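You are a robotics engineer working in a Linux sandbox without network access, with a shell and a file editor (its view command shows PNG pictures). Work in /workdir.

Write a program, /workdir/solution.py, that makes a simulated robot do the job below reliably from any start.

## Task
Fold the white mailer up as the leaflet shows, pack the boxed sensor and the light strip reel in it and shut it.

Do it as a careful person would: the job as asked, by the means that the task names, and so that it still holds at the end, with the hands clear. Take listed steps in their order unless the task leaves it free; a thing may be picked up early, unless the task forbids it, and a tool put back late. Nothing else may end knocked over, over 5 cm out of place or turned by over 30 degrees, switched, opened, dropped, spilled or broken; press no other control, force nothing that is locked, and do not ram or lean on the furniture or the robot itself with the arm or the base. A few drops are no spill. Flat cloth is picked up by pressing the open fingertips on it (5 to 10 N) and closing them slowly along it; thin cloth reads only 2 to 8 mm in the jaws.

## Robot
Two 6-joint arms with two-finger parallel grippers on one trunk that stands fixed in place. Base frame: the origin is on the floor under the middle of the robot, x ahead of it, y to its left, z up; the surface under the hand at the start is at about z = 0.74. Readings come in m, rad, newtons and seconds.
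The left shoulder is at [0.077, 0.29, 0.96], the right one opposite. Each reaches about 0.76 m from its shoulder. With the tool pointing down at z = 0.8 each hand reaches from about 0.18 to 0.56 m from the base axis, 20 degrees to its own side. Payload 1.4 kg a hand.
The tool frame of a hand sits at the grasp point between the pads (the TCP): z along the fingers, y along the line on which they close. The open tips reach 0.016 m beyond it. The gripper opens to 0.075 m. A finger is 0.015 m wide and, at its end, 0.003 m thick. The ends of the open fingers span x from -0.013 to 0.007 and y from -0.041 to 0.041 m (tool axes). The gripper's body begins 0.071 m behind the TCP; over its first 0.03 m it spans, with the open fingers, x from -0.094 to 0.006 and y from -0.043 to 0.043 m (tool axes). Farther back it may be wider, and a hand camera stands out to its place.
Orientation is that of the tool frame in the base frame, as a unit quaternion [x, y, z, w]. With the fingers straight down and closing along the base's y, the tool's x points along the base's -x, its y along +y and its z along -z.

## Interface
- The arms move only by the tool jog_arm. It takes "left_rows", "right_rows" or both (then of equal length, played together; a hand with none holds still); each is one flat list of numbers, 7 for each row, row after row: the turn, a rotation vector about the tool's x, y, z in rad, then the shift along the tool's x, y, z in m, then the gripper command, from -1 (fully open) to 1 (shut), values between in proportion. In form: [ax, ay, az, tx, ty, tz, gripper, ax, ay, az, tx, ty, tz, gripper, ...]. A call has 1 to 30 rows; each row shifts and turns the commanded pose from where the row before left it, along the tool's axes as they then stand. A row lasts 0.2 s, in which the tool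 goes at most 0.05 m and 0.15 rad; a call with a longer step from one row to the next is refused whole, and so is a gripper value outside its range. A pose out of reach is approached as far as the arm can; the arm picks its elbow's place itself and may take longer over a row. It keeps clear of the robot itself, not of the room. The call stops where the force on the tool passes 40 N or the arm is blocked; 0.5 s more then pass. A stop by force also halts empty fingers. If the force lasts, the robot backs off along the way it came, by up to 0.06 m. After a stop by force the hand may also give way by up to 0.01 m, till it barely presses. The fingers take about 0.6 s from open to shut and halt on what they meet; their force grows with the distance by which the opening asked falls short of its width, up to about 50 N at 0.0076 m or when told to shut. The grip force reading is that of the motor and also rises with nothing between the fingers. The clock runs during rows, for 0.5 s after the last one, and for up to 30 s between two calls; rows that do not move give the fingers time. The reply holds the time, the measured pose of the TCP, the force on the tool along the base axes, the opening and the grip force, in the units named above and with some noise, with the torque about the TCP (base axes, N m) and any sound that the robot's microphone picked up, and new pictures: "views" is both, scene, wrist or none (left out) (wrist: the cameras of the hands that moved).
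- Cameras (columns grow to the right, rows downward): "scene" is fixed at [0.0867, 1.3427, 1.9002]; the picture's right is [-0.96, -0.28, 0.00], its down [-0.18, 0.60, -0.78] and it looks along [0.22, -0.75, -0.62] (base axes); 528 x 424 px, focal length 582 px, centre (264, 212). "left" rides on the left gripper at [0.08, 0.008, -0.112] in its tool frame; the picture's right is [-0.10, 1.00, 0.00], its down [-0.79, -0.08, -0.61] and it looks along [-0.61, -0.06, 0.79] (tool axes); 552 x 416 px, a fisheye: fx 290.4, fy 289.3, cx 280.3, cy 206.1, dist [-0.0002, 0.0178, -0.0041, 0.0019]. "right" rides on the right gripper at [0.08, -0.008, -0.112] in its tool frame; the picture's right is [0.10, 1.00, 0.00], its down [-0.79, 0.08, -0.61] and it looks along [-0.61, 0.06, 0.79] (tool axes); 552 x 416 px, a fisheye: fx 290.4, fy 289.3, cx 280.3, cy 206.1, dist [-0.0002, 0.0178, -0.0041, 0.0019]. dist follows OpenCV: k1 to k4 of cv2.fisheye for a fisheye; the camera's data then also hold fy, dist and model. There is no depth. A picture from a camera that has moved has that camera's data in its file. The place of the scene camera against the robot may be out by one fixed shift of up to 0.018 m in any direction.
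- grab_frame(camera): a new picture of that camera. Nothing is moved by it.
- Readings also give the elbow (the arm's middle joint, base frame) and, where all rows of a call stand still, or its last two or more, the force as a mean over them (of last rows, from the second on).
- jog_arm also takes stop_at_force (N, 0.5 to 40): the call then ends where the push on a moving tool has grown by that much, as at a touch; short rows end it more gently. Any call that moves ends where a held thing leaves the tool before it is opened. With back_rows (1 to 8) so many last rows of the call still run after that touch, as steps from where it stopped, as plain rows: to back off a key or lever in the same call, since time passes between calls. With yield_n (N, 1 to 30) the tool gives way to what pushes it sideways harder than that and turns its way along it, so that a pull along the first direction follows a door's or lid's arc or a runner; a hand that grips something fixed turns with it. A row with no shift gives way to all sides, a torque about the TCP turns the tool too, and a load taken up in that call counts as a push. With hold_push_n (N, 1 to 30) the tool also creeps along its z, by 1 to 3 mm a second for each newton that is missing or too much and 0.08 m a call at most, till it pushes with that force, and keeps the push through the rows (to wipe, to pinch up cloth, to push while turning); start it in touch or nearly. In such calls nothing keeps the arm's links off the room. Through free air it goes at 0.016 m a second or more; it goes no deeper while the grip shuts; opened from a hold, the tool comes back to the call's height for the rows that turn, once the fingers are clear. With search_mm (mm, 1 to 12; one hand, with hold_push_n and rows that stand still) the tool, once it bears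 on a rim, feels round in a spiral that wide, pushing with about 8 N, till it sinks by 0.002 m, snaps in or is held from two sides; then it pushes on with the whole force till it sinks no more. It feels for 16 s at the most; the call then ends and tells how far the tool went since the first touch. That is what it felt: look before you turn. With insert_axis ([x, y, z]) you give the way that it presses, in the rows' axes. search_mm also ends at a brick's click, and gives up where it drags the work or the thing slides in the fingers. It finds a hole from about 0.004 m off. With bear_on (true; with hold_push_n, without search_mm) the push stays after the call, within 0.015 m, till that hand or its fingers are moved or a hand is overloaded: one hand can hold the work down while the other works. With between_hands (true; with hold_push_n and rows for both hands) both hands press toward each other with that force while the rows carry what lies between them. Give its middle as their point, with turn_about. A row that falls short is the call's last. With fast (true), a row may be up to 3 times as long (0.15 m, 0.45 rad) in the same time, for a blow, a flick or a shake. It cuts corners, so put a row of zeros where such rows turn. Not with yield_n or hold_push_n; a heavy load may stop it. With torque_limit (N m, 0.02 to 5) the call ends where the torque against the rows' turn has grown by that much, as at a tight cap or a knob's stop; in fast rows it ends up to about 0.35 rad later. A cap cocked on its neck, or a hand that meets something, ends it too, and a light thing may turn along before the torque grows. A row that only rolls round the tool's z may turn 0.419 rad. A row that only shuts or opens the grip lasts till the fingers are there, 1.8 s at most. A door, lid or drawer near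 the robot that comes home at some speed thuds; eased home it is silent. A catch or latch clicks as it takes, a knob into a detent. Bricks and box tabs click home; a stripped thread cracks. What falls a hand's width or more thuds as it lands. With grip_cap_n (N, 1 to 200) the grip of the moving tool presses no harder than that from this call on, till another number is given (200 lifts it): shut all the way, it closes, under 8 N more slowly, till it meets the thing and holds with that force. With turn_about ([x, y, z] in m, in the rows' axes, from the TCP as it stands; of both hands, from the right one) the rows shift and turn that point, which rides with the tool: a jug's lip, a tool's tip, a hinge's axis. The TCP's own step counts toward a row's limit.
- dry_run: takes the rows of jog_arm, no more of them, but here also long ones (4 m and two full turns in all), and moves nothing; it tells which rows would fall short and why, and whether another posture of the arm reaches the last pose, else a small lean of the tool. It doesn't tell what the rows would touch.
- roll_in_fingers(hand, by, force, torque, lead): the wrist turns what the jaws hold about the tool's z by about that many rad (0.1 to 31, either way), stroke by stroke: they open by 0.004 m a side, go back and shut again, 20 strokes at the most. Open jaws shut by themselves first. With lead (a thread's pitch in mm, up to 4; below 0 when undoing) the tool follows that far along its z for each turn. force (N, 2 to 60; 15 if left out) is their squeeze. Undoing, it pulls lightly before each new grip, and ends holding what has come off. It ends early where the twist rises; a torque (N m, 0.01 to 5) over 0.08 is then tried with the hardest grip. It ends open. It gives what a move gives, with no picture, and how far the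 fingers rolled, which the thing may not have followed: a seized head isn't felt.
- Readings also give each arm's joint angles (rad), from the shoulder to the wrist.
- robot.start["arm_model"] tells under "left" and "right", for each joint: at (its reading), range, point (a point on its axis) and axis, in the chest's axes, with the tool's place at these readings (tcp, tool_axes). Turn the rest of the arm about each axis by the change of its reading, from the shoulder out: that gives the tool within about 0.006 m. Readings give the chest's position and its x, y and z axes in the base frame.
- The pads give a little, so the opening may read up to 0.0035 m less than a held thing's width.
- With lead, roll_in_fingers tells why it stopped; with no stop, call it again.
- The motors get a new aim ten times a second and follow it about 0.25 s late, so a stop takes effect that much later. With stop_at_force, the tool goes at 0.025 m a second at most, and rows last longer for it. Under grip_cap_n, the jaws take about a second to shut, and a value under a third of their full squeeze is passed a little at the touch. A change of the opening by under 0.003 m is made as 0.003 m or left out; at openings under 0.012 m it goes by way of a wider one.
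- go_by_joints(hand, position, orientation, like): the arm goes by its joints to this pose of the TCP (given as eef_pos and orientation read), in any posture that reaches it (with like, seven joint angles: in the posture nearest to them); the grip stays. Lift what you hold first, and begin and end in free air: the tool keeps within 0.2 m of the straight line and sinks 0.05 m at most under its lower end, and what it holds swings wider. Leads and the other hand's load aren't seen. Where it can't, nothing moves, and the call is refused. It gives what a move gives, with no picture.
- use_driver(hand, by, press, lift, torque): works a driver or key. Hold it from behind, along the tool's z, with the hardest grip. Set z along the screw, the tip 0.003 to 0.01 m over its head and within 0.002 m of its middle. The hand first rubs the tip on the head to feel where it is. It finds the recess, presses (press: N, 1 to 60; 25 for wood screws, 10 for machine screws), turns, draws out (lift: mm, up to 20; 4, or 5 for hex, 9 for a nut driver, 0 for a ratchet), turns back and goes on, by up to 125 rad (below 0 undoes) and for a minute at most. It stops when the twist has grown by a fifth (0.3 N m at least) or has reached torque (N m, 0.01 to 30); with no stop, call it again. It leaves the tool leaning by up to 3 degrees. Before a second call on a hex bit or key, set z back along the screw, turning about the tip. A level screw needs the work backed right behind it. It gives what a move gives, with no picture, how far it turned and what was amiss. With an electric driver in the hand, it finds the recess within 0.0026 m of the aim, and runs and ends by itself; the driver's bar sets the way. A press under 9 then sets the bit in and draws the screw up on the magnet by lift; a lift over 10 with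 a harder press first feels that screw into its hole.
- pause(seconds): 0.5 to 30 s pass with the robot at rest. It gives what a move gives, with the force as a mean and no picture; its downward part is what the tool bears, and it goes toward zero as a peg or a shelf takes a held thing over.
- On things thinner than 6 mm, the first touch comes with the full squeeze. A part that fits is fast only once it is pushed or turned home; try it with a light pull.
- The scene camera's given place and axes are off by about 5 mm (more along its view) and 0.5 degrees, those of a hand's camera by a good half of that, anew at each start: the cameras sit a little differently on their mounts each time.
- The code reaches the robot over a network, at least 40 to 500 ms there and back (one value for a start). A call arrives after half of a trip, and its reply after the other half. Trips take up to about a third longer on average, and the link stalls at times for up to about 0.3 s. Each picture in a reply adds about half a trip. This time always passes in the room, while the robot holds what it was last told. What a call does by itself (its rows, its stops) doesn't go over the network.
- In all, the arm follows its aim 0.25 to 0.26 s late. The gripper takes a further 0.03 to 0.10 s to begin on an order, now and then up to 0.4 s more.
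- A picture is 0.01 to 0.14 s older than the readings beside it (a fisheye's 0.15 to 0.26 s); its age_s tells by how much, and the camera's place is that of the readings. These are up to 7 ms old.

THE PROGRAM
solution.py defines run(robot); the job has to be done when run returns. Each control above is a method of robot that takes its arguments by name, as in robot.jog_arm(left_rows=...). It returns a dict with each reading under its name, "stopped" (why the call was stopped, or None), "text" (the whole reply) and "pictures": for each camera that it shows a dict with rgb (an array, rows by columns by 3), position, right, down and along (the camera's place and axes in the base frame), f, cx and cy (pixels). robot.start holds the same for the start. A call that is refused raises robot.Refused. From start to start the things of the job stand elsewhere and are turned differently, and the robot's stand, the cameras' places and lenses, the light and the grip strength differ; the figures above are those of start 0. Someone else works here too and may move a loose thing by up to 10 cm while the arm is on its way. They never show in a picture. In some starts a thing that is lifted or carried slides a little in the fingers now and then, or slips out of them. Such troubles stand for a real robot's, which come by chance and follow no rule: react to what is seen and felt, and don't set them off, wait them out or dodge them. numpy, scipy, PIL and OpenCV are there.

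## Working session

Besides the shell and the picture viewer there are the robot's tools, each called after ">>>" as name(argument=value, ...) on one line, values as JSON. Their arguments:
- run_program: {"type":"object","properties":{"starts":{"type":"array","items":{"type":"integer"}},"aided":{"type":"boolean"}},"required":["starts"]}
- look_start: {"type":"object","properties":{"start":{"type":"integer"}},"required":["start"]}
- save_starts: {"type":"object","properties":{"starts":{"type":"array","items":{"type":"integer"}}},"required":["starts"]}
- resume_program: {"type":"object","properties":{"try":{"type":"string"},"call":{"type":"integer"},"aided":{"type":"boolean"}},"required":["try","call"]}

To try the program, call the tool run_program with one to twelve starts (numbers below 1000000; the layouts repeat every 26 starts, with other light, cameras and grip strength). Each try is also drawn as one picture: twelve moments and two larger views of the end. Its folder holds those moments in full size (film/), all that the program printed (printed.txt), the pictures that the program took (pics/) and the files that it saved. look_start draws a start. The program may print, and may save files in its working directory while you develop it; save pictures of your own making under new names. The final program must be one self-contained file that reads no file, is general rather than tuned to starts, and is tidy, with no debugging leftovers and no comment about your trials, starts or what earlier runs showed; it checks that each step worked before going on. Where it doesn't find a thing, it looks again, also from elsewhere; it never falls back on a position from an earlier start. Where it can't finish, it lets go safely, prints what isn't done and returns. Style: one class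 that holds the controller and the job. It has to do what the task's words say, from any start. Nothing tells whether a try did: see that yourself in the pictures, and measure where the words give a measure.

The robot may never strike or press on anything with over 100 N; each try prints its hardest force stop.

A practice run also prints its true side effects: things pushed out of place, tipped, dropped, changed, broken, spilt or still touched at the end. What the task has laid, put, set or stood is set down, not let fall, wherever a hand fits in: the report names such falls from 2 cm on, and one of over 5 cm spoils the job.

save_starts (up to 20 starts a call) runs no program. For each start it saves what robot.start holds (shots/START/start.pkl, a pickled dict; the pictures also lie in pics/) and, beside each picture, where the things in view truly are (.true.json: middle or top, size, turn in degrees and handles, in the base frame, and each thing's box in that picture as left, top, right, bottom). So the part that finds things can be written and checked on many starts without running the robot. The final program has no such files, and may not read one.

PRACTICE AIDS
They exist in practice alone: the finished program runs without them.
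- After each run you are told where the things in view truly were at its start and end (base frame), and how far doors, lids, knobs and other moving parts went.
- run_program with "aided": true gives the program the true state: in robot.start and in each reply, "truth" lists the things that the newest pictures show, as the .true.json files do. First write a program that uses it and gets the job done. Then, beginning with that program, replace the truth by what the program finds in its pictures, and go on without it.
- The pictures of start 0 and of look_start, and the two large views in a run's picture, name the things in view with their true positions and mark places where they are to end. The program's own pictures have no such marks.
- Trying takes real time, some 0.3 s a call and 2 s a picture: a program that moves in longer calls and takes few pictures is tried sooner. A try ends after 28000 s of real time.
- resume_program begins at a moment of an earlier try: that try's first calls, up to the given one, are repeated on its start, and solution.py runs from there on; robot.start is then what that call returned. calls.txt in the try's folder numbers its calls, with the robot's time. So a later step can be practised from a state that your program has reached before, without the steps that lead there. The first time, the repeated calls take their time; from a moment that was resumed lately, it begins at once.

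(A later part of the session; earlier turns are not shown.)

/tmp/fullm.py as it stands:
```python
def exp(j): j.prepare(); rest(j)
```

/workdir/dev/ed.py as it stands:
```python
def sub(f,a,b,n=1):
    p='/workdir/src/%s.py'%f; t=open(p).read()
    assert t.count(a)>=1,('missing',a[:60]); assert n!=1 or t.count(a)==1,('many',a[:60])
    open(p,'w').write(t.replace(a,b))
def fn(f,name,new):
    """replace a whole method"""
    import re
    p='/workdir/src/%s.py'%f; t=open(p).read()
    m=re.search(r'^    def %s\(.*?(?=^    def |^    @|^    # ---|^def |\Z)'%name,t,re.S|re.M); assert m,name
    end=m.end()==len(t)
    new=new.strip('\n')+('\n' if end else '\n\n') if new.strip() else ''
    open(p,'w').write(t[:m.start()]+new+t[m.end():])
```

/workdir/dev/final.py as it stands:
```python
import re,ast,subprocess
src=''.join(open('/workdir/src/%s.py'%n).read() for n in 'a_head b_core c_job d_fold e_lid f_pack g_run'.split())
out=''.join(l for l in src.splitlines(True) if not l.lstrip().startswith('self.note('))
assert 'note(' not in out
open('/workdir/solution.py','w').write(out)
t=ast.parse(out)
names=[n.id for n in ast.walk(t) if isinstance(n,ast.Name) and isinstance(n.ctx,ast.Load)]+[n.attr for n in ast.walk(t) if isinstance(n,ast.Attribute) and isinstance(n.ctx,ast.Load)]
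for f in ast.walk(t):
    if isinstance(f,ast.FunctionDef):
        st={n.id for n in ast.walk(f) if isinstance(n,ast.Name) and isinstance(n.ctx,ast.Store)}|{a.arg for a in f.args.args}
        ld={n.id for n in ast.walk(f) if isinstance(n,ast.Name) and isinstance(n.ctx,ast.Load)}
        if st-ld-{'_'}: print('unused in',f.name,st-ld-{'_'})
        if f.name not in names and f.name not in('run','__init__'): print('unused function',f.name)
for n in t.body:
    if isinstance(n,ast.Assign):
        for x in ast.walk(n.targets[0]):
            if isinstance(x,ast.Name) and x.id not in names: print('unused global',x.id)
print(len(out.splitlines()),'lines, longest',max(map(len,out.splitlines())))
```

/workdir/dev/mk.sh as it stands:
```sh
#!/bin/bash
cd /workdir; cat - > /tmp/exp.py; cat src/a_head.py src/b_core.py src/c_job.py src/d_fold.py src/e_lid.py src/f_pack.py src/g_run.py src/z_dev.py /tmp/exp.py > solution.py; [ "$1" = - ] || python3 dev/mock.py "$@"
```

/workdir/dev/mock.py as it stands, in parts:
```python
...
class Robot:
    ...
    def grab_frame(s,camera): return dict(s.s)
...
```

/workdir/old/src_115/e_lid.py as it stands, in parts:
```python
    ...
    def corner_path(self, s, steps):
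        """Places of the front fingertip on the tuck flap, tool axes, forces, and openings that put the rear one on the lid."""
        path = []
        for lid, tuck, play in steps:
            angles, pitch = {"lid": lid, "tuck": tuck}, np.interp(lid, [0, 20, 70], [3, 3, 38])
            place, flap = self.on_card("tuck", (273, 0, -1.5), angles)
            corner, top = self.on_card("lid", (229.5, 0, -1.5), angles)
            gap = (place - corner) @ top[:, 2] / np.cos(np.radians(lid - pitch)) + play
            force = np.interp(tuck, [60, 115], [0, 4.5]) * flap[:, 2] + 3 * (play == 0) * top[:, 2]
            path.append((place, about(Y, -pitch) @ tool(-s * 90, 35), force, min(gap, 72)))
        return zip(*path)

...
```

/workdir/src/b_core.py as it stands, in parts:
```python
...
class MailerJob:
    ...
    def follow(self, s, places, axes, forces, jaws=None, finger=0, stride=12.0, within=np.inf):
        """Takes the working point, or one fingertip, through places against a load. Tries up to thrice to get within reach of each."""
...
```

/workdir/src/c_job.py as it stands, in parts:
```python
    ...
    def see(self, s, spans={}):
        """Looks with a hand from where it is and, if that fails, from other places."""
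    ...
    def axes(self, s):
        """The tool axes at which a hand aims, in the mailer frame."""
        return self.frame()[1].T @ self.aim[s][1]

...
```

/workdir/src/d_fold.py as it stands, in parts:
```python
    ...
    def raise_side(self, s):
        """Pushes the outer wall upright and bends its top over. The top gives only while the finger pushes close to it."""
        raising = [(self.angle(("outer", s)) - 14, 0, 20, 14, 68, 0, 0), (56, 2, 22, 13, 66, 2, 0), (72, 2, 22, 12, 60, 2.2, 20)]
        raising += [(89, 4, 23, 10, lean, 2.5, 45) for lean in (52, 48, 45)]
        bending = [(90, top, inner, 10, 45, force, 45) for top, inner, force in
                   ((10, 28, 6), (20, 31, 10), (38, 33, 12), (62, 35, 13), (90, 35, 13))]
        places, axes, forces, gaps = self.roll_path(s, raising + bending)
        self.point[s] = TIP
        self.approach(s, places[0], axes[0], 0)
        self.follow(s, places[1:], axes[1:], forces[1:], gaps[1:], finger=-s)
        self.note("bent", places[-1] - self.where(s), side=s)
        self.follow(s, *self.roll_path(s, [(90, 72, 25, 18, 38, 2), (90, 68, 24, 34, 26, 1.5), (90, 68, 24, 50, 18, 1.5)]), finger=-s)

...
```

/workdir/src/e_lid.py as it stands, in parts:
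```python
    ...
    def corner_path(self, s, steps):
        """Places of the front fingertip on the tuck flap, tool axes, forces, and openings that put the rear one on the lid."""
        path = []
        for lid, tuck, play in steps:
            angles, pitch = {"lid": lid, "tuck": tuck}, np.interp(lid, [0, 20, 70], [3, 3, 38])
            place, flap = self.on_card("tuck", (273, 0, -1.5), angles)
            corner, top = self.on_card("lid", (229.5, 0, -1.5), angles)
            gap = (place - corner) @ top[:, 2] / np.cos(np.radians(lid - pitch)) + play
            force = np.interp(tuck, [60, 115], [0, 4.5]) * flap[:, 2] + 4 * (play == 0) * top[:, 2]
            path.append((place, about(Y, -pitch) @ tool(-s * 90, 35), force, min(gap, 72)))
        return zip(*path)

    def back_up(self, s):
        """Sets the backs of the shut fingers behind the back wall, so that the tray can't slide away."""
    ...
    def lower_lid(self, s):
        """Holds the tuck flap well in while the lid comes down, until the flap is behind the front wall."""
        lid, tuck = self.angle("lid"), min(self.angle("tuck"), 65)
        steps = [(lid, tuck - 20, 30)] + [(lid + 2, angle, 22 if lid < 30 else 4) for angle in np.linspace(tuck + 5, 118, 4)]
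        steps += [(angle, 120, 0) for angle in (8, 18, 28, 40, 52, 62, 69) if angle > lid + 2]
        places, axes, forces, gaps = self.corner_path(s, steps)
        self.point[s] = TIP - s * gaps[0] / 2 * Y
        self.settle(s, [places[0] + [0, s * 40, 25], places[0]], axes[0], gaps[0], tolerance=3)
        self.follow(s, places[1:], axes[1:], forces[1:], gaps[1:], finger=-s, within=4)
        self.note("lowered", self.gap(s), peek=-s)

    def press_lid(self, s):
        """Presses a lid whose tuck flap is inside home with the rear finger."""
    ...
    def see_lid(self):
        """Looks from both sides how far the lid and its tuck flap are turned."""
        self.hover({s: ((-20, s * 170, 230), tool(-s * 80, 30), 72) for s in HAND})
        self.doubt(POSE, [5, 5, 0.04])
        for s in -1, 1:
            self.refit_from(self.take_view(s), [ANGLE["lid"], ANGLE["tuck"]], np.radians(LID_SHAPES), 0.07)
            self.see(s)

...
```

>>> resume_program(try="115_start268", call=635, aided=true)

```text
start 268: the program ran to its end; ended at 936 s after 59 calls; force stops 0; side effects: kit mailer flap is still touched; picture: runs/124_start268/film.png
truly, at the start (base frame, m): white mailer middle [0.467, 0.102, 0.741], turned -159.0 degrees; boxed sensor middle [0.415, 0.385, 0.749], turned 99.0 degrees; white mailer inside top [0.468, 0.099, 0.743], turned -159.0 degrees; light strip reel middle [0.306, -0.226, 0.748], turned -51.0 degrees; white mailer right inner wall middle [0.286, 0.032, 0.741], turned to 0.0 degrees (shut 90.0, open 0.0); white mailer right wall top middle [0.318, 0.045, 0.741], turned to 0.0 degrees (shut 90.0, open 0.0); white mailer right back ear middle [0.391, -0.02, 0.741], turned to 0.0 degrees (shut 90.0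, open 0.0); white mailer right outer wall middle [0.35, 0.057, 0.741], turned to -0.0 degrees (shut 90.0, open 0.0); white mailer right front ear middle [0.329, 0.142, 0.741], turned to -0.0 degrees (shut 90.0, open 0.0); white mailer right lid wing middle [0.432, -0.099, 0.741], turned to 0.0 degrees (shut 90.0, open 0.0); white mailer front wall middle [0.435, 0.184, 0.741], turned to 0.0 degrees (shut 90.0, open 0.0); white mailer back wall middle [0.499, 0.02, 0.741], turned to -0.0 degrees (shut 90.0, open 0.0); white mailer lid middle [0.53, -0.06, 0.741], turned to -0.0 degrees (shut 90.0, open 0.0); white mailer left front ear middle [0.543, 0.225, 0.741], turned to -0.0 degrees (shut 90.0, open 0.0); white mailer tuck flap middle [0.56, -0.137, 0.741], turned to -0.0 degrees (shut 90.0, open 0.0); white mailer left outer wall middle [0.584, 0.147, 0.741], turned to -0.0 degrees (shut 90.0, open 0.0)
truly, at the end (base frame, m): white mailer middle [0.38, 0.002, 0.753], turned -90.0 degrees; boxed sensor middle [0.397, 0.037, 0.761], turned 0.0 degrees; white mailer inside top [0.385, 0.002, 0.754], turned -90.0 degrees; light strip reel middle [0.409, -0.031, 0.757], turned -169.0 degrees; white mailer tuck flap middle [0.413, 0.002, 0.92], turned to 67.6 degrees (shut 90.0, open 0.0); white mailer back wall middle [0.443, 0.002, 0.772], turned to 88.5 degrees (shut 90.0, open 0.0); white mailer lid middle [0.445, 0.002, 0.858], turned to 18.5 degrees (shut 90.0, open 0.0); white mailer left lid wing middle [0.422, 0.082, 0.856], turned to 95.2 degrees (shut 90.0, open 0.0); white mailer right lid wing middle [0.421, -0.078, 0.856], turned to 95.4 degrees (shut 90.0, open 0.0); white mailer right inner wall middle [0.387, -0.084, 0.785], turned to 99.1 degrees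 (shut 90.0, open 0.0); white mailer right wall top middle [0.393, -0.088, 0.815], turned to 80.2 degrees (shut 90.0, open 0.0); white mailer right outer wall middle [0.386, -0.092, 0.784], turned to 89.6 degrees (shut 90.0, open 0.0); white mailer left wall top middle [0.394, 0.092, 0.815], turned to 79.8 degrees (shut 90.0, open 0.0); white mailer front wall middle [0.331, 0.002, 0.795], turned to 89.1 degrees (shut 90.0, open 0.0); white mailer left inner wall middle [0.387, 0.088, 0.785], turned to 99.4 degrees (shut 90.0, open 0.0); white mailer right front ear middle [0.355, -0.088, 0.789], turned to 89.5 degrees (shut 90.0, open 0.0)
truly, parts that move: white mailer right inner wall turns from 90 (shut) to 0 (open) degrees: 0 at the start, 0 to 108.7 on the way, 99.1 at the end; white mailer right wall top turns from 90 (shut) to 0 (open) degrees: 0 at the start, -1 to 98.1 on the way, 80.2 at the end; white mailer right back ear turns from 90 (shut) to 0 (open) degrees: 0 at the start, -6.1 to 144.7 on the way, 89.5 at the end; white mailer right outer wall turns from 90 (shut) to 0 (open) degrees: -0 at the start, -0.5 to 90.4 on the way, 89.6 at the end; white mailer right front ear turns from 90 (shut) to 0 (open) degrees: -0 at the start, -77.9 to 156.6 on the way, 89.5 at the end; white mailer right lid wing turns from 90 (shut) to 0 (open) degrees: 0 at the start, 0 to 172 on the way, 95.4 at the end; white mailer front wall turns from 90 (shut) to 0 (open) degrees: 0 at the start, 0 to 161.1 on the way, 89.1 at the end; white mailer back wall turns from 90 (shut) to 0 (open) degrees: -0 at the start, -0 to 91.2 on the way, 88.5 at the end
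  #1 Rlook F=89 TUCK=60 Lfe=90 Lo=90 Lt=80(90)! Li=100(90)! Lw=96 Rfe=90 Ro=90 Rt=80(90)! Ri=99(90)! Rw=97 | 416 2 1.8 d [4 4] 0.2
  #3 Llook Lt=80(90)! Li=100(90)! Rt=80(90)! Ri=99(90)! | 419 0 1.7 d [1 6] 0.3
   backed [ 58.6 -15.2  35.7] [-0.8 -0.2  1.2]
  #4 peek B=90 Lbe=90 Rbe=90 | 419 0 1.7 d [1 6] 0.3
  #5 Llook Li=100(90)! Rt=80(90)! Ri=99(90)! | 419 0 1.7 d [1 6] 0.3
   TUCK=63 Lt=80 Li=100 Rt=80 Ri=99 Rw=97 [  8.9   0.  192.8] [-0.5 -2.  -1.3] [-0.1  0.  -0.2] [ 3.5 -1.9  1. ] [1.4 3.9] -88.0
   LID=6 TUCK=77 Li=100 Rt=80 Ri=99 Rw=97 [  5.    0.  179.4] [ 0.  -0.9 -3.2] [-0.1 -0.4 -2.1] [ 2.3 -1.3  1.7] [1.4 3.9] -88.0
   LID=7 TUCK=106 Li=100 Rt=80 Ri=99 Rw=97 [  5.6   0.  165.4] [ 0.  -1.7  2.7] [ 0.9 -0.8 -4.2] [-1.7 -0.2  3.6] [1.4 3.9] -88.0
   TUCK=125 Li=100 Rt=80 Ri=99 Rw=95 [ 10.6   0.  152.3] [-4.6 -1.8 -0.2] [ 2.4 -0.8 -4.4] [-1.1  0.8  4.7] [1.4 3.9] -88.0
   LID=10 TUCK=126 Lt=80 Rt=80 Ri=99 Rw=95 [  5.7   0.  147.7] [ 4.  -0.8  4.4] [-0.6 -1.1 -4.6] [ 2.4 -0.9  3.4] [1.4 3.9] -88.0
   LID=13 TUCK=126 Lt=80 Li=100 Rt=80 Ri=99 Rw=95 [ -7.9   0.  137.7] [-4.2 -1.1 -1.7] [ 0.3 -0.8 -3.9] [2.7 0.1 3.5] [1.4 3.9] -88.0
   LID=19 TUCK=128 Lt=80 Li=100 Rt=80 Ri=99 Rw=95 [-19.6   0.  125.4] [-6.1 -1.  -3.8] [ 0.7 -1.1 -4. ] [2.3 0.  3.2] [0.4 3.9] -88.0
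   LID=22 TUCK=135 Lt=80 Li=100 Rt=80 Ri=99 Rw=95 [-30.6   0.  108.3] [-11.7   1.1  -8.2] [ 1.1 -1.6 -4.3] [ 3.7 -1.4  1.2] [-2.6  3. ] -87.0
   LID=28 TUCK=132 Lt=80 Li=100 Rt=80 Ri=99 Rw=95 [-37.7   0.   89.2] [-13.9   2.5 -12.9] [ 1.  -1.9 -4.6] [2.6 0.5 4.3] [-2.6  3. ] -87.0
   LID=40 TUCK=133 Lt=80 Rt=80 Ri=99 Rw=95 [-40.5   0.   72.5] [-12.5   3.6 -10.9] [ 0.8 -2.5 -5.5] [0.6 0.7 5.9] [-2.6  3. ] -87.0
   LID=45 TUCK=131 Lt=80 Rt=80 Ri=99 Rw=95 [-40.7   0.   60.7] [-12.5   4.8 -11.8] [-0.  -2.3 -5.4] [-0.1  1.4  7.7] [-2.6  2. ] -87.0
   lowered 46.4
  #6 peek LID=45 TUCK=131 | 419 0 1.7 d [-3  5] 1.3
  #8 peek  | 419 0 1.7 d [-3  5] 1.3
   pushed [-13.4   6.3 -18.9]
  #9 peek LID=24 TUCK=108 | 419 0 1.7 d [-29   2] 2.3
   pushed [-28.9   5.4 -26.2]
  #10 peek TUCK=87 | 419 0 1.7 d [-30   3] 1.3 tilt 7
   pushed [-41.8   5.1 -34.6]
  #11 peek LID=28 | 419 0 1.7 d [-28   3] 1.3 tilt 15
   pushed [-45.8   5.2 -38. ]
  #12 peek LID=35 | 419 0 1.7 d [-27   3] 1.3 tilt 21
   pressed [-48.1   3.  -23.4]
  #13 peek B=84 LID=53 | 419 0 1.7 d [-31   6] -1.7 tilt 30
DONE
```

```bash
cd /workdir; grep -h -A1 "lowered" runs/113_start*/log.txt | grep peek | cut -c1-70; python3 - <<'E'
exec(open('/workdir/dev/ed.py').read())
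sub('e_lid','self.follow(s, places[1:], axes[1:], forces[1:], gaps[1:], finger=-s)\n        self.note("lowered"','self.follow(s, places[1:], axes[1:], forces[1:], gaps[1:], finger=-s, within=4)\n        self.note("lowered"')
sub('e_lid','+ 3 * (play == 0) * top[:, 2]','+ 4 * (play == 0) * top[:, 2]')
E
dev/mk.sh - <<'E'
def exp(j):
    j.see_lid(); j.back_up(-1); j.quiet=True; j.see(1); j.quiet=False
    real=j.note
    def note(tag,*v,**k):
        if tag=='follow':
            j.fresh=set(); j.robot.grab_frame(camera='scene'); j.robot.grab_frame(camera='right'); t=j.truth
            print('  ',np.round(v[0])[::2],np.round(v[1]),np.round(v[2],1),'lid %.0f tuck %.0f'%(t['lid']['now'],t['tuck flap']['now']),'x %.0f'%(1000*t['white mailer']['centre'][0]))
        else: real(tag,*v,**k)
    j.note=note
    j.lower_lid(1); j.press_lid(1)
E
```

```text
  #112 peek LID=71 TUCK=116 | 421 2 -1.2 d [20 -3] -3.8
  #106 peek LID=74 TUCK=116 | 411 1 -2.0 d [1 9] -1.0
  #114 peek LID=69 TUCK=125 | 411 -5 0.1 d [1 3] -0.1
  #109 peek LID=66 TUCK=128 | 418 -5 0.2 d [2 4] 0.8
  #111 peek LID=72 TUCK=116 | 409 4 1.1 d [ 1 -8] -2.1
  #108 peek LID=73 TUCK=123 | 416 -1 0.1 d [12 -1] -1.1
  #111 peek LID=72 TUCK=117 Rw=94 | 412 -3 0.3 d [21  3] -1.3
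```

>>> resume_program(try="115_start268", call=635, aided=true)

```text
start 268: the program ran to its end; ended at 943 s after 76 calls; force stops 0; side effects: none; picture: runs/125_start268/film.png
truly, at the start (base frame, m): white mailer middle [0.467, 0.102, 0.741], turned -159.0 degrees; boxed sensor middle [0.415, 0.385, 0.749], turned 99.0 degrees; white mailer inside top [0.468, 0.099, 0.743], turned -159.0 degrees; light strip reel middle [0.306, -0.226, 0.748], turned -51.0 degrees; white mailer right inner wall middle [0.286, 0.032, 0.741], turned to 0.0 degrees (shut 90.0, open 0.0); white mailer right wall top middle [0.318, 0.045, 0.741], turned to 0.0 degrees (shut 90.0, open 0.0); white mailer right back ear middle [0.391, -0.02, 0.741], turned to 0.0 degrees (shut 90.0, open 0.0); white mailer right outer wall middle [0.35, 0.057, 0.741], turned to -0.0 degrees (shut 90.0, open 0.0); white mailer right front ear middle [0.329, 0.142, 0.741], turned to -0.0 degrees (shut 90.0, open 0.0); white mailer right lid wing middle [0.432, -0.099, 0.741], turned to 0.0 degrees (shut 90.0, open 0.0); white mailer front wall middle [0.435, 0.184, 0.741], turned to 0.0 degrees (shut 90.0, open 0.0); white mailer back wall middle [0.499, 0.02, 0.741], turned to -0.0 degrees (shut 90.0, open 0.0); white mailer lid middle [0.53, -0.06, 0.741], turned to -0.0 degrees (shut 90.0, open 0.0); white mailer left front ear middle [0.543, 0.225, 0.741], turned to -0.0 degrees (shut 90.0, open 0.0); white mailer tuck flap middle [0.56, -0.137, 0.741], turned to -0.0 degrees (shut 90.0, open 0.0); white mailer left outer wall middle [0.584, 0.147, 0.741], turned to -0.0 degrees (shut 90.0, open 0.0)
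truly, at the end (base frame, m): white mailer middle [0.403, 0.006, 0.741], turned -86.0 degrees; boxed sensor middle [0.414, 0.04, 0.752], turned 6.0 degrees; white mailer inside top [0.407, 0.006, 0.743], turned -86.0 degrees; light strip reel middle [0.416, -0.027, 0.751], turned -166.0 degrees; white mailer back wall middle [0.458, 0.009, 0.773], turned to 91.2 degrees (shut 90.0, open 0.0); white mailer lid middle [0.403, 0.006, 0.802], turned to 91.1 degrees (shut 90.0, open 0.0); white mailer right lid wing middle [0.409, -0.074, 0.779], turned to 95.6 degrees (shut 90.0, open 0.0); white mailer right inner wall middle [0.408, -0.081, 0.775], turned to 99.1 degrees (shut 90.0, open 0.0); white mailer right outer wall middle [0.409, -0.088, 0.773], turned to 89.6 degrees (shut 90.0, open 0.0); white mailer right wall top middle [0.409, -0.084, 0.805], turned to 80.2 degrees (shut 90.0, open 0.0); white mailer tuck flap middle [0.349, 0.002, 0.772], turned to 88.5 degrees (shut 90.0, open 0.0); white mailer front wall middle [0.346, 0.002, 0.773], turned to 89.2 degrees (shut 90.0, open 0.0); white mailer left wall top middle [0.396, 0.096, 0.805], turned to 79.8 degrees (shut 90.0, open 0.0); white mailer left lid wing middle [0.398, 0.085, 0.779], turned to 95.2 degrees (shut 90.0, open 0.0); white mailer right front ear middle [0.377, -0.087, 0.772], turned to 89.5 degrees (shut 90.0, open 0.0); white mailer left inner wall middle [0.397, 0.092, 0.775], turned to 99.5 degrees (shut 90.0, open 0.0)
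truly, parts that move: white mailer right inner wall turns from 90 (shut) to 0 (open) degrees: 0 at the start, 0 to 99.1 on the way, 99.1 at the end; white mailer right wall top turns from 90 (shut) to 0 (open) degrees: 0 at the start, 0 to 80.2 on the way, 80.2 at the end; white mailer right back ear turns from 90 (shut) to 0 (open) degrees: 0 at the start, 0 to 0 on the way, 0 at the end; white mailer right outer wall turns from 90 (shut) to 0 (open) degrees: -0 at the start, -0 to 89.6 on the way, 89.6 at the end; white mailer right front ear turns from 90 (shut) to 0 (open) degrees: -0 at the start, -0 to 89.5 on the way, 89.5 at the end; white mailer right lid wing turns from 90 (shut) to 0 (open) degrees: 0 at the start, 0 to 96.6 on the way, 95.6 at the end; white mailer front wall turns from 90 (shut) to 0 (open) degrees: 0 at the start, 0 to 89.4 on the way, 89.2 at the end; white mailer back wall turns from 90 (shut) to 0 (open) degrees: -0 at the start, -0 to 91.2 on the way, 91.2 at the end
  #1 Rlook F=89 TUCK=60 Lfe=90 Lo=90 Lt=80(90)! Li=100(90)! Lw=96 Ro=90 Rt=80(90)! Ri=99(90)! Rw=97 | 416 2 1.8 d [4 4] 0.2
  #3 Llook Lt=80(90)! Li=100(90)! Rfe=90 Rt=80(90)! Ri=99(90)! | 419 -0 1.7 d [1 6] 0.3
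   backed [ 56.7 -15.4  34.1] [ 3.6 -0.1 -1.1]
  #4 peek B=90 | 419 -0 1.7 d [1 6] 0.3
  #5 Llook Lt=80(90)! Li=100(90)! Rt=80(90)! Ri=99(90)! | 419 -0 1.7 d [1 6] 0.3
   [  9. 193.] [-2. -2. -2.] [-0.1  0.  -0.2] lid 4 tuck 62 x 420
   [  5. 179.] [ 0. -1. -0.] [-0.3 -0.4 -2.2] lid 5 tuck 82 x 420
   [  6. 165.] [ 1. -1. -0.] [ 0.6 -0.6 -3.8] lid 6 tuck 102 x 420
   [ 11. 152.] [-4. -2. -1.] [ 2.4 -0.8 -4.6] lid 4 tuck 123 x 420
   [ 11. 152.] [-6. -0.  1.] [ 2.1 -1.1 -4.9] lid 4 tuck 127 x 420
   [ 11. 152.] [-5.  0.  2.] [ 1.4 -1.  -4.4] lid 4 tuck 127 x 420
   [  6. 148.] [11.  1.  4.] [-2.7 -0.8 -4. ] lid 13 tuck 121 x 420
   [  6. 148.] [11.  0.  4.] [-1.8 -0.4 -3.5] lid 14 tuck 121 x 420
   [  6. 148.] [ 9. -1.  4.] [-0.9 -0.  -3. ] lid 13 tuck 121 x 420
   [ -8. 138.] [-2.  0. -5.] [ 0.5  0.1 -2.7] lid 14 tuck 122 x 420
   [-20. 125.] [-11.   0.  -7.] [ 1.3 -0.2 -3.7] lid 15 tuck 129 x 419
   [-20. 125.] [-11.   1.  -7.] [ 0.5 -0.6 -4.5] lid 15 tuck 129 x 419
   [-20. 125.] [-10.   0.  -6.] [-0.2 -1.  -5.2] lid 15 tuck 129 x 419
   [-31. 108.] [-3. -0. -3.] [ 0.  -1.3 -5.8] lid 32 tuck 129 x 418
   [-38.  89.] [-1. -0. -3.] [ 0.8 -1.7 -6.1] lid 45 tuck 129 x 418
   [-41.  72.] [ 2. -0.  3.] [ 1.8 -2.2 -6.5] lid 63 tuck 128 x 418
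   [-41.  61.] [ 0. -0.  2.] [ 2.  -1.8 -5.5] lid 70 tuck 126 x 421
   lowered 45.7
  #6 peek LID=70 TUCK=126 | 419 -0 1.7 d [2 6] 1.3
   pushed [ 5.1 -1.3  2.3]
  #7 peek TUCK=104 | 419 -0 1.7 d [-13   9] 2.3
   pushed [-4.4 -1.8 -1.1]
  #8 peek  | 419 -0 1.7 d [-15   9] 2.3
   pushed [-4.2 -2.3 -0.4]
  #9 peek LID=82 TUCK=97 | 419 -0 1.7 d [-16   9] 2.3
   pushed [-3.2 -2.9 -1.4]
  #10 peek LID=86 TUCK=93 | 419 -0 1.7 d [-16   9] 2.3
   pressed [ 0.3 -6.4  6.4]
  #11 peek LID=91 TUCK=88 | 419 -0 1.7 d [-16  10] 2.3
DONE
```

```bash
cd /workdir; dev/mk.sh 3 < /tmp/fullm.py | tail -2; python3 dev/final.py; wc -l solution.py; python3 -c "import ast;ast.parse(open('solution.py').read())"
```

```text
close_lid:1666 l TUCK=1
mock t=796
1895 lines, longest 146
1895 solution.py
```

>>> run_program(starts=[313,315,317,319,321,323,324,327,329,331,333,335], aided=false)

```text
start 313: the program ran to its end; ended at 1138 s after 673 calls; force stops 0; side effects: none; picture: runs/126_start313/film.png
truly, at the start (base frame, m): white mailer middle [0.456, 0.085, 0.741], turned -97.0 degrees; boxed sensor middle [0.395, 0.417, 0.749], turned -142.0 degrees; white mailer inside top [0.46, 0.084, 0.743], turned -97.0 degrees; light strip reel middle [0.539, -0.174, 0.748], turned -31.0 degrees; white mailer left front ear middle [0.383, 0.209, 0.741], turned to -0.0 degrees (shut 90.0, open 0.0); white mailer left wall top middle [0.474, 0.244, 0.741], turned to 0.0 degrees (shut 90.0, open 0.0); white mailer left outer wall middle [0.47, 0.209, 0.741], turned to -0.0 degrees (shut 90.0, open 0.0); white mailer front wall middle [0.369, 0.095, 0.741], turned to 0.0 degrees (shut 90.0, open 0.0); white mailer left inner wall middle [0.478, 0.278, 0.741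], turned to 0.0 degrees (shut 90.0, open 0.0); white mailer left back ear middle [0.555, 0.189, 0.741], turned to 0.0 degrees (shut 90.0, open 0.0); white mailer right front ear middle [0.356, -0.019, 0.741], turned to -0.0 degrees (shut 90.0, open 0.0); white mailer back wall middle [0.543, 0.075, 0.741], turned to -0.0 degrees (shut 90.0, open 0.0); white mailer right inner wall middle [0.433, -0.108, 0.741], turned to 0.0 degrees (shut 90.0, open 0.0); white mailer right outer wall middle [0.441, -0.039, 0.741], turned to -0.0 degrees (shut 90.0, open 0.0); white mailer left lid wing middle [0.641, 0.169, 0.741], turned to 0.0 degrees (shut 90.0, open 0.0); white mailer right wall top middle [0.437, -0.074, 0.741], turned to 0.0 degrees (shut 90.0, open 0.0)
truly, at the end (base frame, m): white mailer left wall top middle [0.381, 0.104, 0.805], turned to 79.6 degrees (shut 90.0, open 0.0); white mailer left outer wall middle [0.381, 0.107, 0.773], turned to 89.7 degrees (shut 90.0, open 0.0); white mailer right wall top middle [0.387, -0.077, 0.805], turned to 81.0 degrees (shut 90.0, open 0.0); white mailer left inner wall middle [0.381, 0.1, 0.775], turned to 99.7 degrees (shut 90.0, open 0.0); white mailer left lid wing middle [0.382, 0.093, 0.779], turned to 95.5 degrees (shut 90.0, open 0.0); white mailer right outer wall middle [0.387, -0.08, 0.773], turned to 89.6 degrees (shut 90.0, open 0.0); white mailer right inner wall middle [0.387, -0.073, 0.775], turned to 98.3 degrees (shut 90.0, open 0.0); white mailer lid middle [0.384, 0.013, 0.802], turned to 91.2 degrees (shut 90.0, open 0.0); white mailer front wall middle [0.327, 0.011, 0.773], turned to 89.2 degrees (shut 90.0, open 0.0); white mailer tuck flap middle [0.33, 0.012, 0.772], turned to 88.4 degrees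 (shut 90.0, open 0.0); white mailer back wall middle [0.44, 0.015, 0.773], turned to 91.2 degrees (shut 90.0, open 0.0)
truly, parts that move: white mailer left front ear turns from 90 (shut) to 0 (open) degrees: -0 at the start, -77.7 to 155.6 on the way, 89.5 at the end; white mailer left wall top turns from 90 (shut) to 0 (open) degrees: 0 at the start, 0 to 98.3 on the way, 79.6 at the end; white mailer left outer wall turns from 90 (shut) to 0 (open) degrees: -0 at the start, -0.3 to 90.4 on the way, 89.7 at the end; white mailer front wall turns from 90 (shut) to 0 (open) degrees: 0 at the start, 0 to 161 on the way, 89.2 at the end; white mailer left inner wall turns from 90 (shut) to 0 (open) degrees: 0 at the start, 0 to 109.9 on the way, 99.7 at the end; white mailer left back ear turns from 90 (shut) to 0 (open) degrees: 0 at the start, -8.2 to 137.6 on the way, 89.5 at the end; white mailer right front ear turns from 90 (shut) to 0 (open) degrees: -0 at the start, -77.7 to 156.6 on the way, 89.5 at the end; white mailer back wall turns from 90 (shut) to 0 (open) degrees: -0 at the start, -0 to 91.2 on the way, 91.2 at the end

start 315: the program ran to its end; ended at 1053 s after 646 calls; force stops 0; side effects: none; picture: runs/126_start315/film.png
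truly, at the start (base frame, m): white mailer middle [0.401, -0.038, 0.741], turned -79.0 degrees; boxed sensor middle [0.419, 0.33, 0.749], turned 76.0 degrees; white mailer inside top [0.405, -0.037, 0.743], turned -79.0 degrees; light strip reel middle [0.519, -0.44, 0.748], turned -3.0 degrees; white mailer left front ear middle [0.295, 0.059, 0.741], turned to -0.0 degrees (shut 90.0, open 0.0); white mailer left wall top middle [0.372, 0.119, 0.741], turned to 0.0 degrees (shut 90.0, open 0.0); white mailer left outer wall middle [0.378, 0.085, 0.741], turned to -0.0 degrees (shut 90.0, open 0.0); white mailer left inner wall middle [0.365, 0.153, 0.741], turned to 0.0 degrees (shut 90.0, open 0.0); white mailer left back ear middle [0.465, 0.091, 0.741], turned to 0.0 degrees (shut 90.0, open 0.0); white mailer front wall middle [0.315, -0.054, 0.741], turned to 0.0 degrees (shut 90.0, open 0.0); white mailer right front ear middle [0.337, -0.167, 0.741], turned to -0.0 degrees (shut 90.0, open 0.0); white mailer back wall middle [0.487, -0.022, 0.741], turned to -0.0 degrees (shut 90.0, open 0.0); white mailer right outer wall middle [0.424, -0.161, 0.741], turned to -0.0 degrees (shut 90.0, open 0.0); white mailer left lid wing middle [0.553, 0.098, 0.741], turned to 0.0 degrees (shut 90.0, open 0.0); white mailer right wall top middle [0.43, -0.195, 0.741], turned to 0.0 degrees (shut 90.0, open 0.0); white mailer right inner wall middle [0.436, -0.229, 0.741], turned to 0.0 degrees (shut 90.0, open 0.0)
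truly, at the end (base frame, m): white mailer left wall top middle [0.4, 0.088, 0.805], turned to 79.8 degrees (shut 90.0, open 0.0); white mailer right wall top middle [0.406, -0.093, 0.805], turned to 81.2 degrees (shut 90.0, open 0.0); white mailer left outer wall middle [0.4, 0.091, 0.773], turned to 89.6 degrees (shut 90.0, open 0.0); white mailer right outer wall middle [0.407, -0.096, 0.773], turned to 89.6 degrees (shut 90.0, open 0.0); white mailer left inner wall middle [0.4, 0.084, 0.775], turned to 99.4 degrees (shut 90.0, open 0.0); white mailer right inner wall middle [0.406, -0.089, 0.775], turned to 98.1 degrees (shut 90.0, open 0.0); white mailer left lid wing middle [0.402, 0.077, 0.779], turned to 95.5 degrees (shut 90.0, open 0.0); white mailer lid middle [0.404, -0.002, 0.802], turned to 91.2 degrees (shut 90.0, open 0.0); white mailer front wall middle [0.346, -0.004, 0.773], turned to 89.2 degrees (shut 90.0, open 0.0); white mailer tuck flap middle [0.349, -0.004, 0.772], turned to 88.4 degrees (shut 90.0, open 0.0); white mailer back wall middle [0.459, -0.001, 0.773], turned to 91.2 degrees (shut 90.0, open 0.0)
truly, parts that move: white mailer left front ear turns from 90 (shut) to 0 (open) degrees: -0 at the start, -77.2 to 156.4 on the way, 89.5 at the end; white mailer left wall top turns from 90 (shut) to 0 (open) degrees: 0 at the start, -0.3 to 99.2 on the way, 79.8 at the end; white mailer left outer wall turns from 90 (shut) to 0 (open) degrees: -0 at the start, -0.1 to 90.4 on the way, 89.6 at the end; white mailer left inner wall turns from 90 (shut) to 0 (open) degrees: 0 at the start, 0 to 109.6 on the way, 99.4 at the end; white mailer left back ear turns from 90 (shut) to 0 (open) degrees: 0 at the start, -5.7 to 142.1 on the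 way, 89.5 at the end; white mailer front wall turns from 90 (shut) to 0 (open) degrees: 0 at the start, 0 to 160.9 on the way, 89.2 at the end; white mailer right front ear turns from 90 (shut) to 0 (open) degrees: -0 at the start, -77.2 to 155.6 on the way, 89.5 at the end; white mailer back wall turns from 90 (shut) to 0 (open) degrees: -0 at the start, -0 to 91.2 on the way, 91.2 at the end

start 317: the program ran to its end; ended at 1026 s after 706 calls; force stops 0; side effects: none; picture: runs/126_start317/film.png
truly, at the start (base frame, m): white mailer middle [0.467, 0.018, 0.741], turned -140.0 degrees; boxed sensor middle [0.532, 0.317, 0.749], turned -170.0 degrees; white mailer inside top [0.47, 0.015, 0.743], turned -140.0 degrees; light strip reel middle [0.424, -0.33, 0.748], turned -174.0 degrees; white mailer right inner wall middle [0.318, -0.106, 0.741], turned to -0.0 degrees (shut 90.0, open 0.0); white mailer right wall top middle [0.344, -0.085, 0.741], turned to -0.0 degrees (shut 90.0, open 0.0); white mailer right back ear middle [0.434, -0.122, 0.741], turned to 0.0 degrees (shut 90.0, open 0.0); white mailer right outer wall middle [0.371, -0.062, 0.741], turned to -0.0 degrees (shut 90.0, open 0.0); white mailer right lid wing middle [0.498, -0.184, 0.741], turned to 0.0 degrees (shut 90.0, open 0.0); white mailer right front ear middle [0.324, 0.011, 0.741], turned to -0.0 degrees (shut 90.0, open 0.0); white mailer front wall middle [0.411, 0.085, 0.741], turned to 0.0 degrees (shut 90.0, open 0.0); white mailer back wall middle [0.524, -0.05, 0.741], turned to -0.0 degrees (shut 90.0, open 0.0); white mailer lid middle [0.579, -0.116, 0.741], turned to -0.0 degrees (shut 90.0, open 0.0); white mailer left front ear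 middle [0.5, 0.158, 0.741], turned to -0.0 degrees (shut 90.0, open 0.0); white mailer tuck flap middle [0.632, -0.18, 0.741], turned to -0.0 degrees (shut 90.0, open 0.0); white mailer left outer wall middle [0.563, 0.098, 0.741], turned to -0.0 degrees (shut 90.0, open 0.0)
truly, at the end (base frame, m): white mailer left wall top middle [0.362, 0.1, 0.805], turned to 79.8 degrees (shut 90.0, open 0.0); white mailer right wall top middle [0.352, -0.08, 0.805], turned to 81.0 degrees (shut 90.0, open 0.0); white mailer left outer wall middle [0.363, 0.103, 0.773], turned to 89.6 degrees (shut 90.0, open 0.0); white mailer left inner wall middle [0.362, 0.096, 0.775], turned to 99.5 degrees (shut 90.0, open 0.0); white mailer left lid wing middle [0.363, 0.09, 0.779], turned to 94.8 degrees (shut 90.0, open 0.0); white mailer right outer wall middle [0.352, -0.084, 0.773], turned to 89.6 degrees (shut 90.0, open 0.0); white mailer right inner wall middle [0.352, -0.076, 0.775], turned to 98.3 degrees (shut 90.0, open 0.0); white mailer lid middle [0.358, 0.01, 0.802], turned to 91.2 degrees (shut 90.0, open 0.0); white mailer front wall middle [0.3, 0.013, 0.773], turned to 89.2 degrees (shut 90.0, open 0.0); white mailer tuck flap middle [0.303, 0.013, 0.772], turned to 88.4 degrees (shut 90.0, open 0.0); white mailer back wall middle [0.413, 0.007, 0.773], turned to 91.2 degrees (shut 90.0, open 0.0)
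truly, parts that move: white mailer right inner wall turns from 90 (shut) to 0 (open) degrees: -0 at the start, -0 to 107.7 on the way, 98.3 at the end; white mailer right wall top turns from 90 (shut) to 0 (open) degrees: -0 at the start, -0.9 to 97.1 on the way, 81 at the end; white mailer right back ear turns from 90 (shut) to 0 (open) degrees: 0 at the start, -5.9 to 138.9 on the way, 89.5 at the end; white mailer right outer wall turns from 90 (shut) to 0 (open) degrees: -0 at the start, -0.1 to 90.5 on the way, 89.6 at the end; white mailer right lid wing turns from 90 (shut) to 0 (open) degrees: 0 at the start, 0 to 172 on the way, 95.6 at the end; white mailer right front ear turns from 90 (shut) to 0 (open) degrees: -0 at the start, -77.2 to 156.9 on the way, 89.5 at the end; white mailer front wall turns from 90 (shut) to 0 (open) degrees: 0 at the start, 0 to 160.9 on the way, 89.2 at the end; white mailer back wall turns from 90 (shut) to 0 (open) degrees: -0 at the start, -0 to 91.2 on the way, 91.2 at the end

start 319: the program ran to its end; ended at 997 s after 673 calls; force stops 0; side effects: none; picture: runs/126_start319/film.png
truly, at the start (base frame, m): white mailer middle [0.469, 0.043, 0.741], turned -61.0 degrees; boxed sensor middle [0.465, 0.333, 0.749], turned -42.0 degrees; white mailer inside top [0.473, 0.044, 0.743], turned -61.0 degrees; light strip reel middle [0.523, -0.264, 0.748], turned -90.0 degrees; white mailer left inner wall middle [0.375, 0.212, 0.741], turned to 0.0 degrees (shut 90.0, open 0.0); white mailer left wall top middle [0.391, 0.182, 0.741], turned to 0.0 degrees (shut 90.0, open 0.0); white mailer left outer wall middle [0.408, 0.152, 0.741], turned to -0.0 degrees (shut 90.0, open 0.0); white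 mailer left front ear middle [0.338, 0.101, 0.741], turned to -0.0 degrees (shut 90.0, open 0.0); white mailer left back ear middle [0.489, 0.185, 0.741], turned to 0.0 degrees (shut 90.0, open 0.0); white mailer front wall middle [0.393, 0.0, 0.741], turned to 0.0 degrees (shut 90.0, open 0.0); white mailer back wall middle [0.546, 0.086, 0.741], turned to -0.0 degrees (shut 90.0, open 0.0); white mailer left lid wing middle [0.571, 0.22, 0.741], turned to 0.0 degrees (shut 90.0, open 0.0); white mailer right front ear middle [0.45, -0.1, 0.741], turned to -0.0 degrees (shut 90.0, open 0.0); white mailer lid middle [0.622, 0.128, 0.741], turned to -0.0 degrees (shut 90.0, open 0.0); white mailer right outer wall middle [0.53, -0.067, 0.741], turned to -0.0 degrees (shut 90.0, open 0.0); white mailer right back ear middle [0.601, -0.016, 0.741], turned to 0.0 degrees (shut 90.0, open 0.0)
truly, at the end (base frame, m): white mailer left wall top middle [0.398, 0.094, 0.805], turned to 79.8 degrees (shut 90.0, open 0.0); white mailer right wall top middle [0.402, -0.087, 0.805], turned to 80.8 degrees (shut 90.0, open 0.0); white mailer left outer wall middle [0.398, 0.097, 0.773], turned to 89.6 degrees (shut 90.0, open 0.0); white mailer left inner wall middle [0.398, 0.09, 0.775], turned to 99.5 degrees (shut 90.0, open 0.0); white mailer right outer wall middle [0.402, -0.09, 0.773], turned to 89.6 degrees (shut 90.0, open 0.0); white mailer left lid wing middle [0.4, 0.083, 0.779], turned to 95.7 degrees (shut 90.0, open 0.0); white mailer right inner wall middle [0.402, -0.083, 0.775], turned to 98.4 degrees (shut 90.0, open 0.0); white mailer lid middle [0.4, 0.004, 0.802], turned to 91.2 degrees (shut 90.0, open 0.0); white mailer front wall middle [0.343, 0.002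, 0.773], turned to 89.2 degrees (shut 90.0, open 0.0); white mailer back wall middle [0.456, 0.005, 0.773], turned to 91.2 degrees (shut 90.0, open 0.0)
truly, parts that move: white mailer left inner wall turns from 90 (shut) to 0 (open) degrees: 0 at the start, -0.1 to 107.7 on the way, 99.5 at the end; white mailer left wall top turns from 90 (shut) to 0 (open) degrees: 0 at the start, -0.4 to 98.4 on the way, 79.8 at the end; white mailer left outer wall turns from 90 (shut) to 0 (open) degrees: -0 at the start, -0.1 to 90.4 on the way, 89.6 at the end; white mailer left front ear turns from 90 (shut) to 0 (open) degrees: -0 at the start, -77.1 to 156.7 on the way, 89.5 at the end; white mailer left back ear turns from 90 (shut) to 0 (open) degrees: 0 at the start, -6.4 to 139.6 on the way, 89.5 at the end; white mailer front wall turns from 90 (shut) to 0 (open) degrees: 0 at the start, 0 to 160.8 on the way, 89.2 at the end; white mailer back wall turns from 90 (shut) to 0 (open) degrees: -0 at the start, -0 to 91.2 on the way, 91.2 at the end; white mailer left lid wing turns from 90 (shut) to 0 (open) degrees: 0 at the start, -6.2 to 172 on the way, 95.7 at the end

start 321: the program ran to its end; ended at 987 s after 705 calls; force stops 0; side effects: none; picture: runs/126_start321/film.png
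truly, at the start (base frame, m): white mailer middle [0.406, 0.011, 0.741], turned -68.0 degrees; boxed sensor middle [0.343, 0.439, 0.749], turned -92.0 degrees; white mailer inside top [0.41, 0.013, 0.743], turned -68.0 degrees; light strip reel middle [0.33, -0.237, 0.748], turned 27.0 degrees; white mailer front wall middle [0.325, -0.021, 0.741], turned to 0.0 degrees (shut 90.0, open 0.0); white mailer right front ear middle [0.368, -0.128, 0.741], turned to -0.0 degrees (shut 90.0, open 0.0); white mailer right outer wall middle [0.452, -0.105, 0.741], turned to -0.0 degrees (shut 90.0, open 0.0); white mailer right wall top middle [0.465, -0.137, 0.741], turned to 0.0 degrees (shut 90.0, open 0.0); white mailer left inner wall middle [0.334, 0.191, 0.741], turned to 0.0 degrees (shut 90.0, open 0.0); white mailer left wall top middle [0.347, 0.16, 0.741], turned to 0.0 degrees (shut 90.0, open 0.0); white mailer left outer wall middle [0.36, 0.127, 0.741], turned to -0.0 degrees (shut 90.0, open 0.0); white mailer left front ear middle [0.283, 0.086, 0.741], turned to -0.0 degrees (shut 90.0, open 0.0); white mailer right inner wall middle [0.478, -0.169, 0.741], turned to 0.0 degrees (shut 90.0, open 0.0); white mailer back wall middle [0.488, 0.044, 0.741], turned to -0.0 degrees (shut 90.0, open 0.0); white mailer right back ear middle [0.529, -0.064, 0.741], turned to 0.0 degrees (shut 90.0, open 0.0); white mailer left back ear middle [0.444, 0.15, 0.741], turned to 0.0 degrees (shut 90.0, open 0.0)
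truly, at the end (base frame, m): white mailer left wall top middle [0.414, 0.128, 0.805], turned to 80.3 degrees (shut 90.0, open 0.0); white mailer left outer wall middle [0.416, 0.131, 0.773], turned to 89.6 degrees (shut 90.0, open 0.0); white mailer left inner wall middle [0.413, 0.125, 0.775], turned to 98.9 degrees (shut 90.0, open 0.0); white mailer left lid wing middle [0.411, 0.118, 0.779], turned to 95.2 degrees (shut 90.0, open 0.0); white mailer front wall middle [0.326, 0.068, 0.773], turned to 89.2 degrees (shut 90.0, open 0.0); white mailer tuck flap middle [0.329, 0.067, 0.772], turned to 88.4 degrees (shut 90.0, open 0.0); white mailer lid middle [0.379, 0.045, 0.802], turned to 91.2 degrees (shut 90.0, open 0.0); white mailer right wall top middle [0.342, -0.037, 0.805], turned to 80.3 degrees (shut 90.0, open 0.0); white mailer right outer wall middle [0.341, -0.04, 0.773], turned to 89.6 degrees (shut 90.0, open 0.0); white mailer right inner wall middle [0.344, -0.034, 0.775], turned to 99.0 degrees (shut 90.0, open 0.0); white mailer back wall middle [0.429, 0.023, 0.773], turned to 91.2 degrees (shut 90.0, open 0.0)
truly, parts that move: white mailer front wall turns from 90 (shut) to 0 (open) degrees: 0 at the start, 0 to 160.7 on the way, 89.2 at the end; white mailer right front ear turns from 90 (shut) to 0 (open) degrees: -0 at the start, -76.6 to 156.2 on the way, 89.5 at the end; white mailer right outer wall turns from 90 (shut) to 0 (open) degrees: -0 at the start, -1.3 to 90.4 on the way, 89.6 at the end; white mailer right wall top turns from 90 (shut) to 0 (open) degrees: 0 at the start, -2.2 to 98.3 on the way, 80.3 at the end; white mailer left inner wall turns from 90 (shut) to 0 (open) degrees: 0 at the start, 0 to 107.9 on the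 way, 98.9 at the end; white mailer left wall top turns from 90 (shut) to 0 (open) degrees: 0 at the start, -0.5 to 98.4 on the way, 80.3 at the end; white mailer left outer wall turns from 90 (shut) to 0 (open) degrees: -0 at the start, -0.1 to 90.4 on the way, 89.6 at the end; white mailer left front ear turns from 90 (shut) to 0 (open) degrees: -0 at the start, -76.6 to 156.6 on the way, 89.5 at the end

start 323: the program ran to its end; ended at 1263 s after 698 calls; force stops 0; side effects: none; picture: runs/126_start323/film.png
truly, at the start (base frame, m): white mailer middle [0.413, 0.002, 0.741], turned -74.0 degrees; boxed sensor middle [0.352, 0.436, 0.749], turned -175.0 degrees; white mailer inside top [0.417, 0.003, 0.743], turned -74.0 degrees; light strip reel middle [0.461, -0.386, 0.748], turned -156.0 degrees; white mailer left inner wall middle [0.361, 0.189, 0.741], turned to 0.0 degrees (shut 90.0, open 0.0); white mailer right inner wall middle [0.465, -0.185, 0.741], turned to 0.0 degrees (shut 90.0, open 0.0); white mailer left wall top middle [0.37, 0.156, 0.741], turned to 0.0 degrees (shut 90.0, open 0.0); white mailer right front ear middle [0.361, -0.132, 0.741], turned to -0.0 degrees (shut 90.0, open 0.0); white mailer right wall top middle [0.456, -0.152, 0.741], turned to 0.0 degrees (shut 90.0, open 0.0)
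truly, at the end (base frame, m): white mailer left wall top middle [0.372, 0.101, 0.805], turned to 79.7 degrees (shut 90.0, open 0.0); white mailer left outer wall middle [0.372, 0.104, 0.773], turned to 89.6 degrees (shut 90.0, open 0.0); white mailer right wall top middle [0.353, -0.079, 0.805], turned to 81.7 degrees (shut 90.0, open 0.0); white mailer left inner wall middle [0.372, 0.097, 0.775], turned to 99.5 degrees (shut 90.0, open 0.0); white mailer left lid wing middle [0.372, 0.09, 0.779], turned to 95.5 degrees (shut 90.0, open 0.0); white mailer right outer wall middle [0.353, -0.082, 0.773], turned to 89.6 degrees (shut 90.0, open 0.0); white mailer right inner wall middle [0.353, -0.075, 0.775], turned to 97.6 degrees (shut 90.0, open 0.0); white mailer right lid wing middle [0.355, -0.069, 0.779], turned to 95.0 degrees (shut 90.0, open 0.0); white mailer lid middle [0.363, 0.011, 0.802], turned to 91.1 degrees (shut 90.0, open 0.0); white mailer front wall middle [0.306, 0.017, 0.773], turned to 89.2 degrees (shut 90.0, open 0.0); white mailer tuck flap middle [0.309, 0.017, 0.772], turned to 88.5 degrees (shut 90.0, open 0.0); white mailer back wall middle [0.418, 0.005, 0.773], turned to 91.2 degrees (shut 90.0, open 0.0)
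truly, parts that move: white mailer left inner wall turns from 90 (shut) to 0 (open) degrees: 0 at the start, 0 to 110.7 on the way, 99.5 at the end; white mailer right inner wall turns from 90 (shut) to 0 (open) degrees: 0 at the start, -0.1 to 109.4 on the way, 97.6 at the end; white mailer left wall top turns from 90 (shut) to 0 (open) degrees: 0 at the start, -1.1 to 98.2 on the way, 79.7 at the end; white mailer right front ear turns from 90 (shut) to 0 (open) degrees: -0 at the start, -77.5 to 156 on the way, 89.5 at the end; white mailer right wall top turns from 90 (shut) to 0 (open) degrees: 0 at the start, -2.5 to 98.4 on the way, 81.7 at the end; white mailer left front ear turns from 90 (shut) to 0 (open) degrees: -0 at the start, -77.5 to 155.6 on the way, 89.5 at the end; white mailer left outer wall turns from 90 (shut) to 0 (open) degrees: -0 at the start, -0.1 to 90.4 on the way, 89.6 at the end; white mailer front wall turns from 90 (shut) to 0 (open) degrees: 0 at the start, 0 to 160.9 on the way, 89.2 at the end

start 324: the program ran to its end; ended at 1112 s after 735 calls; force stops 0; side effects: none; picture: runs/126_start324/film.png
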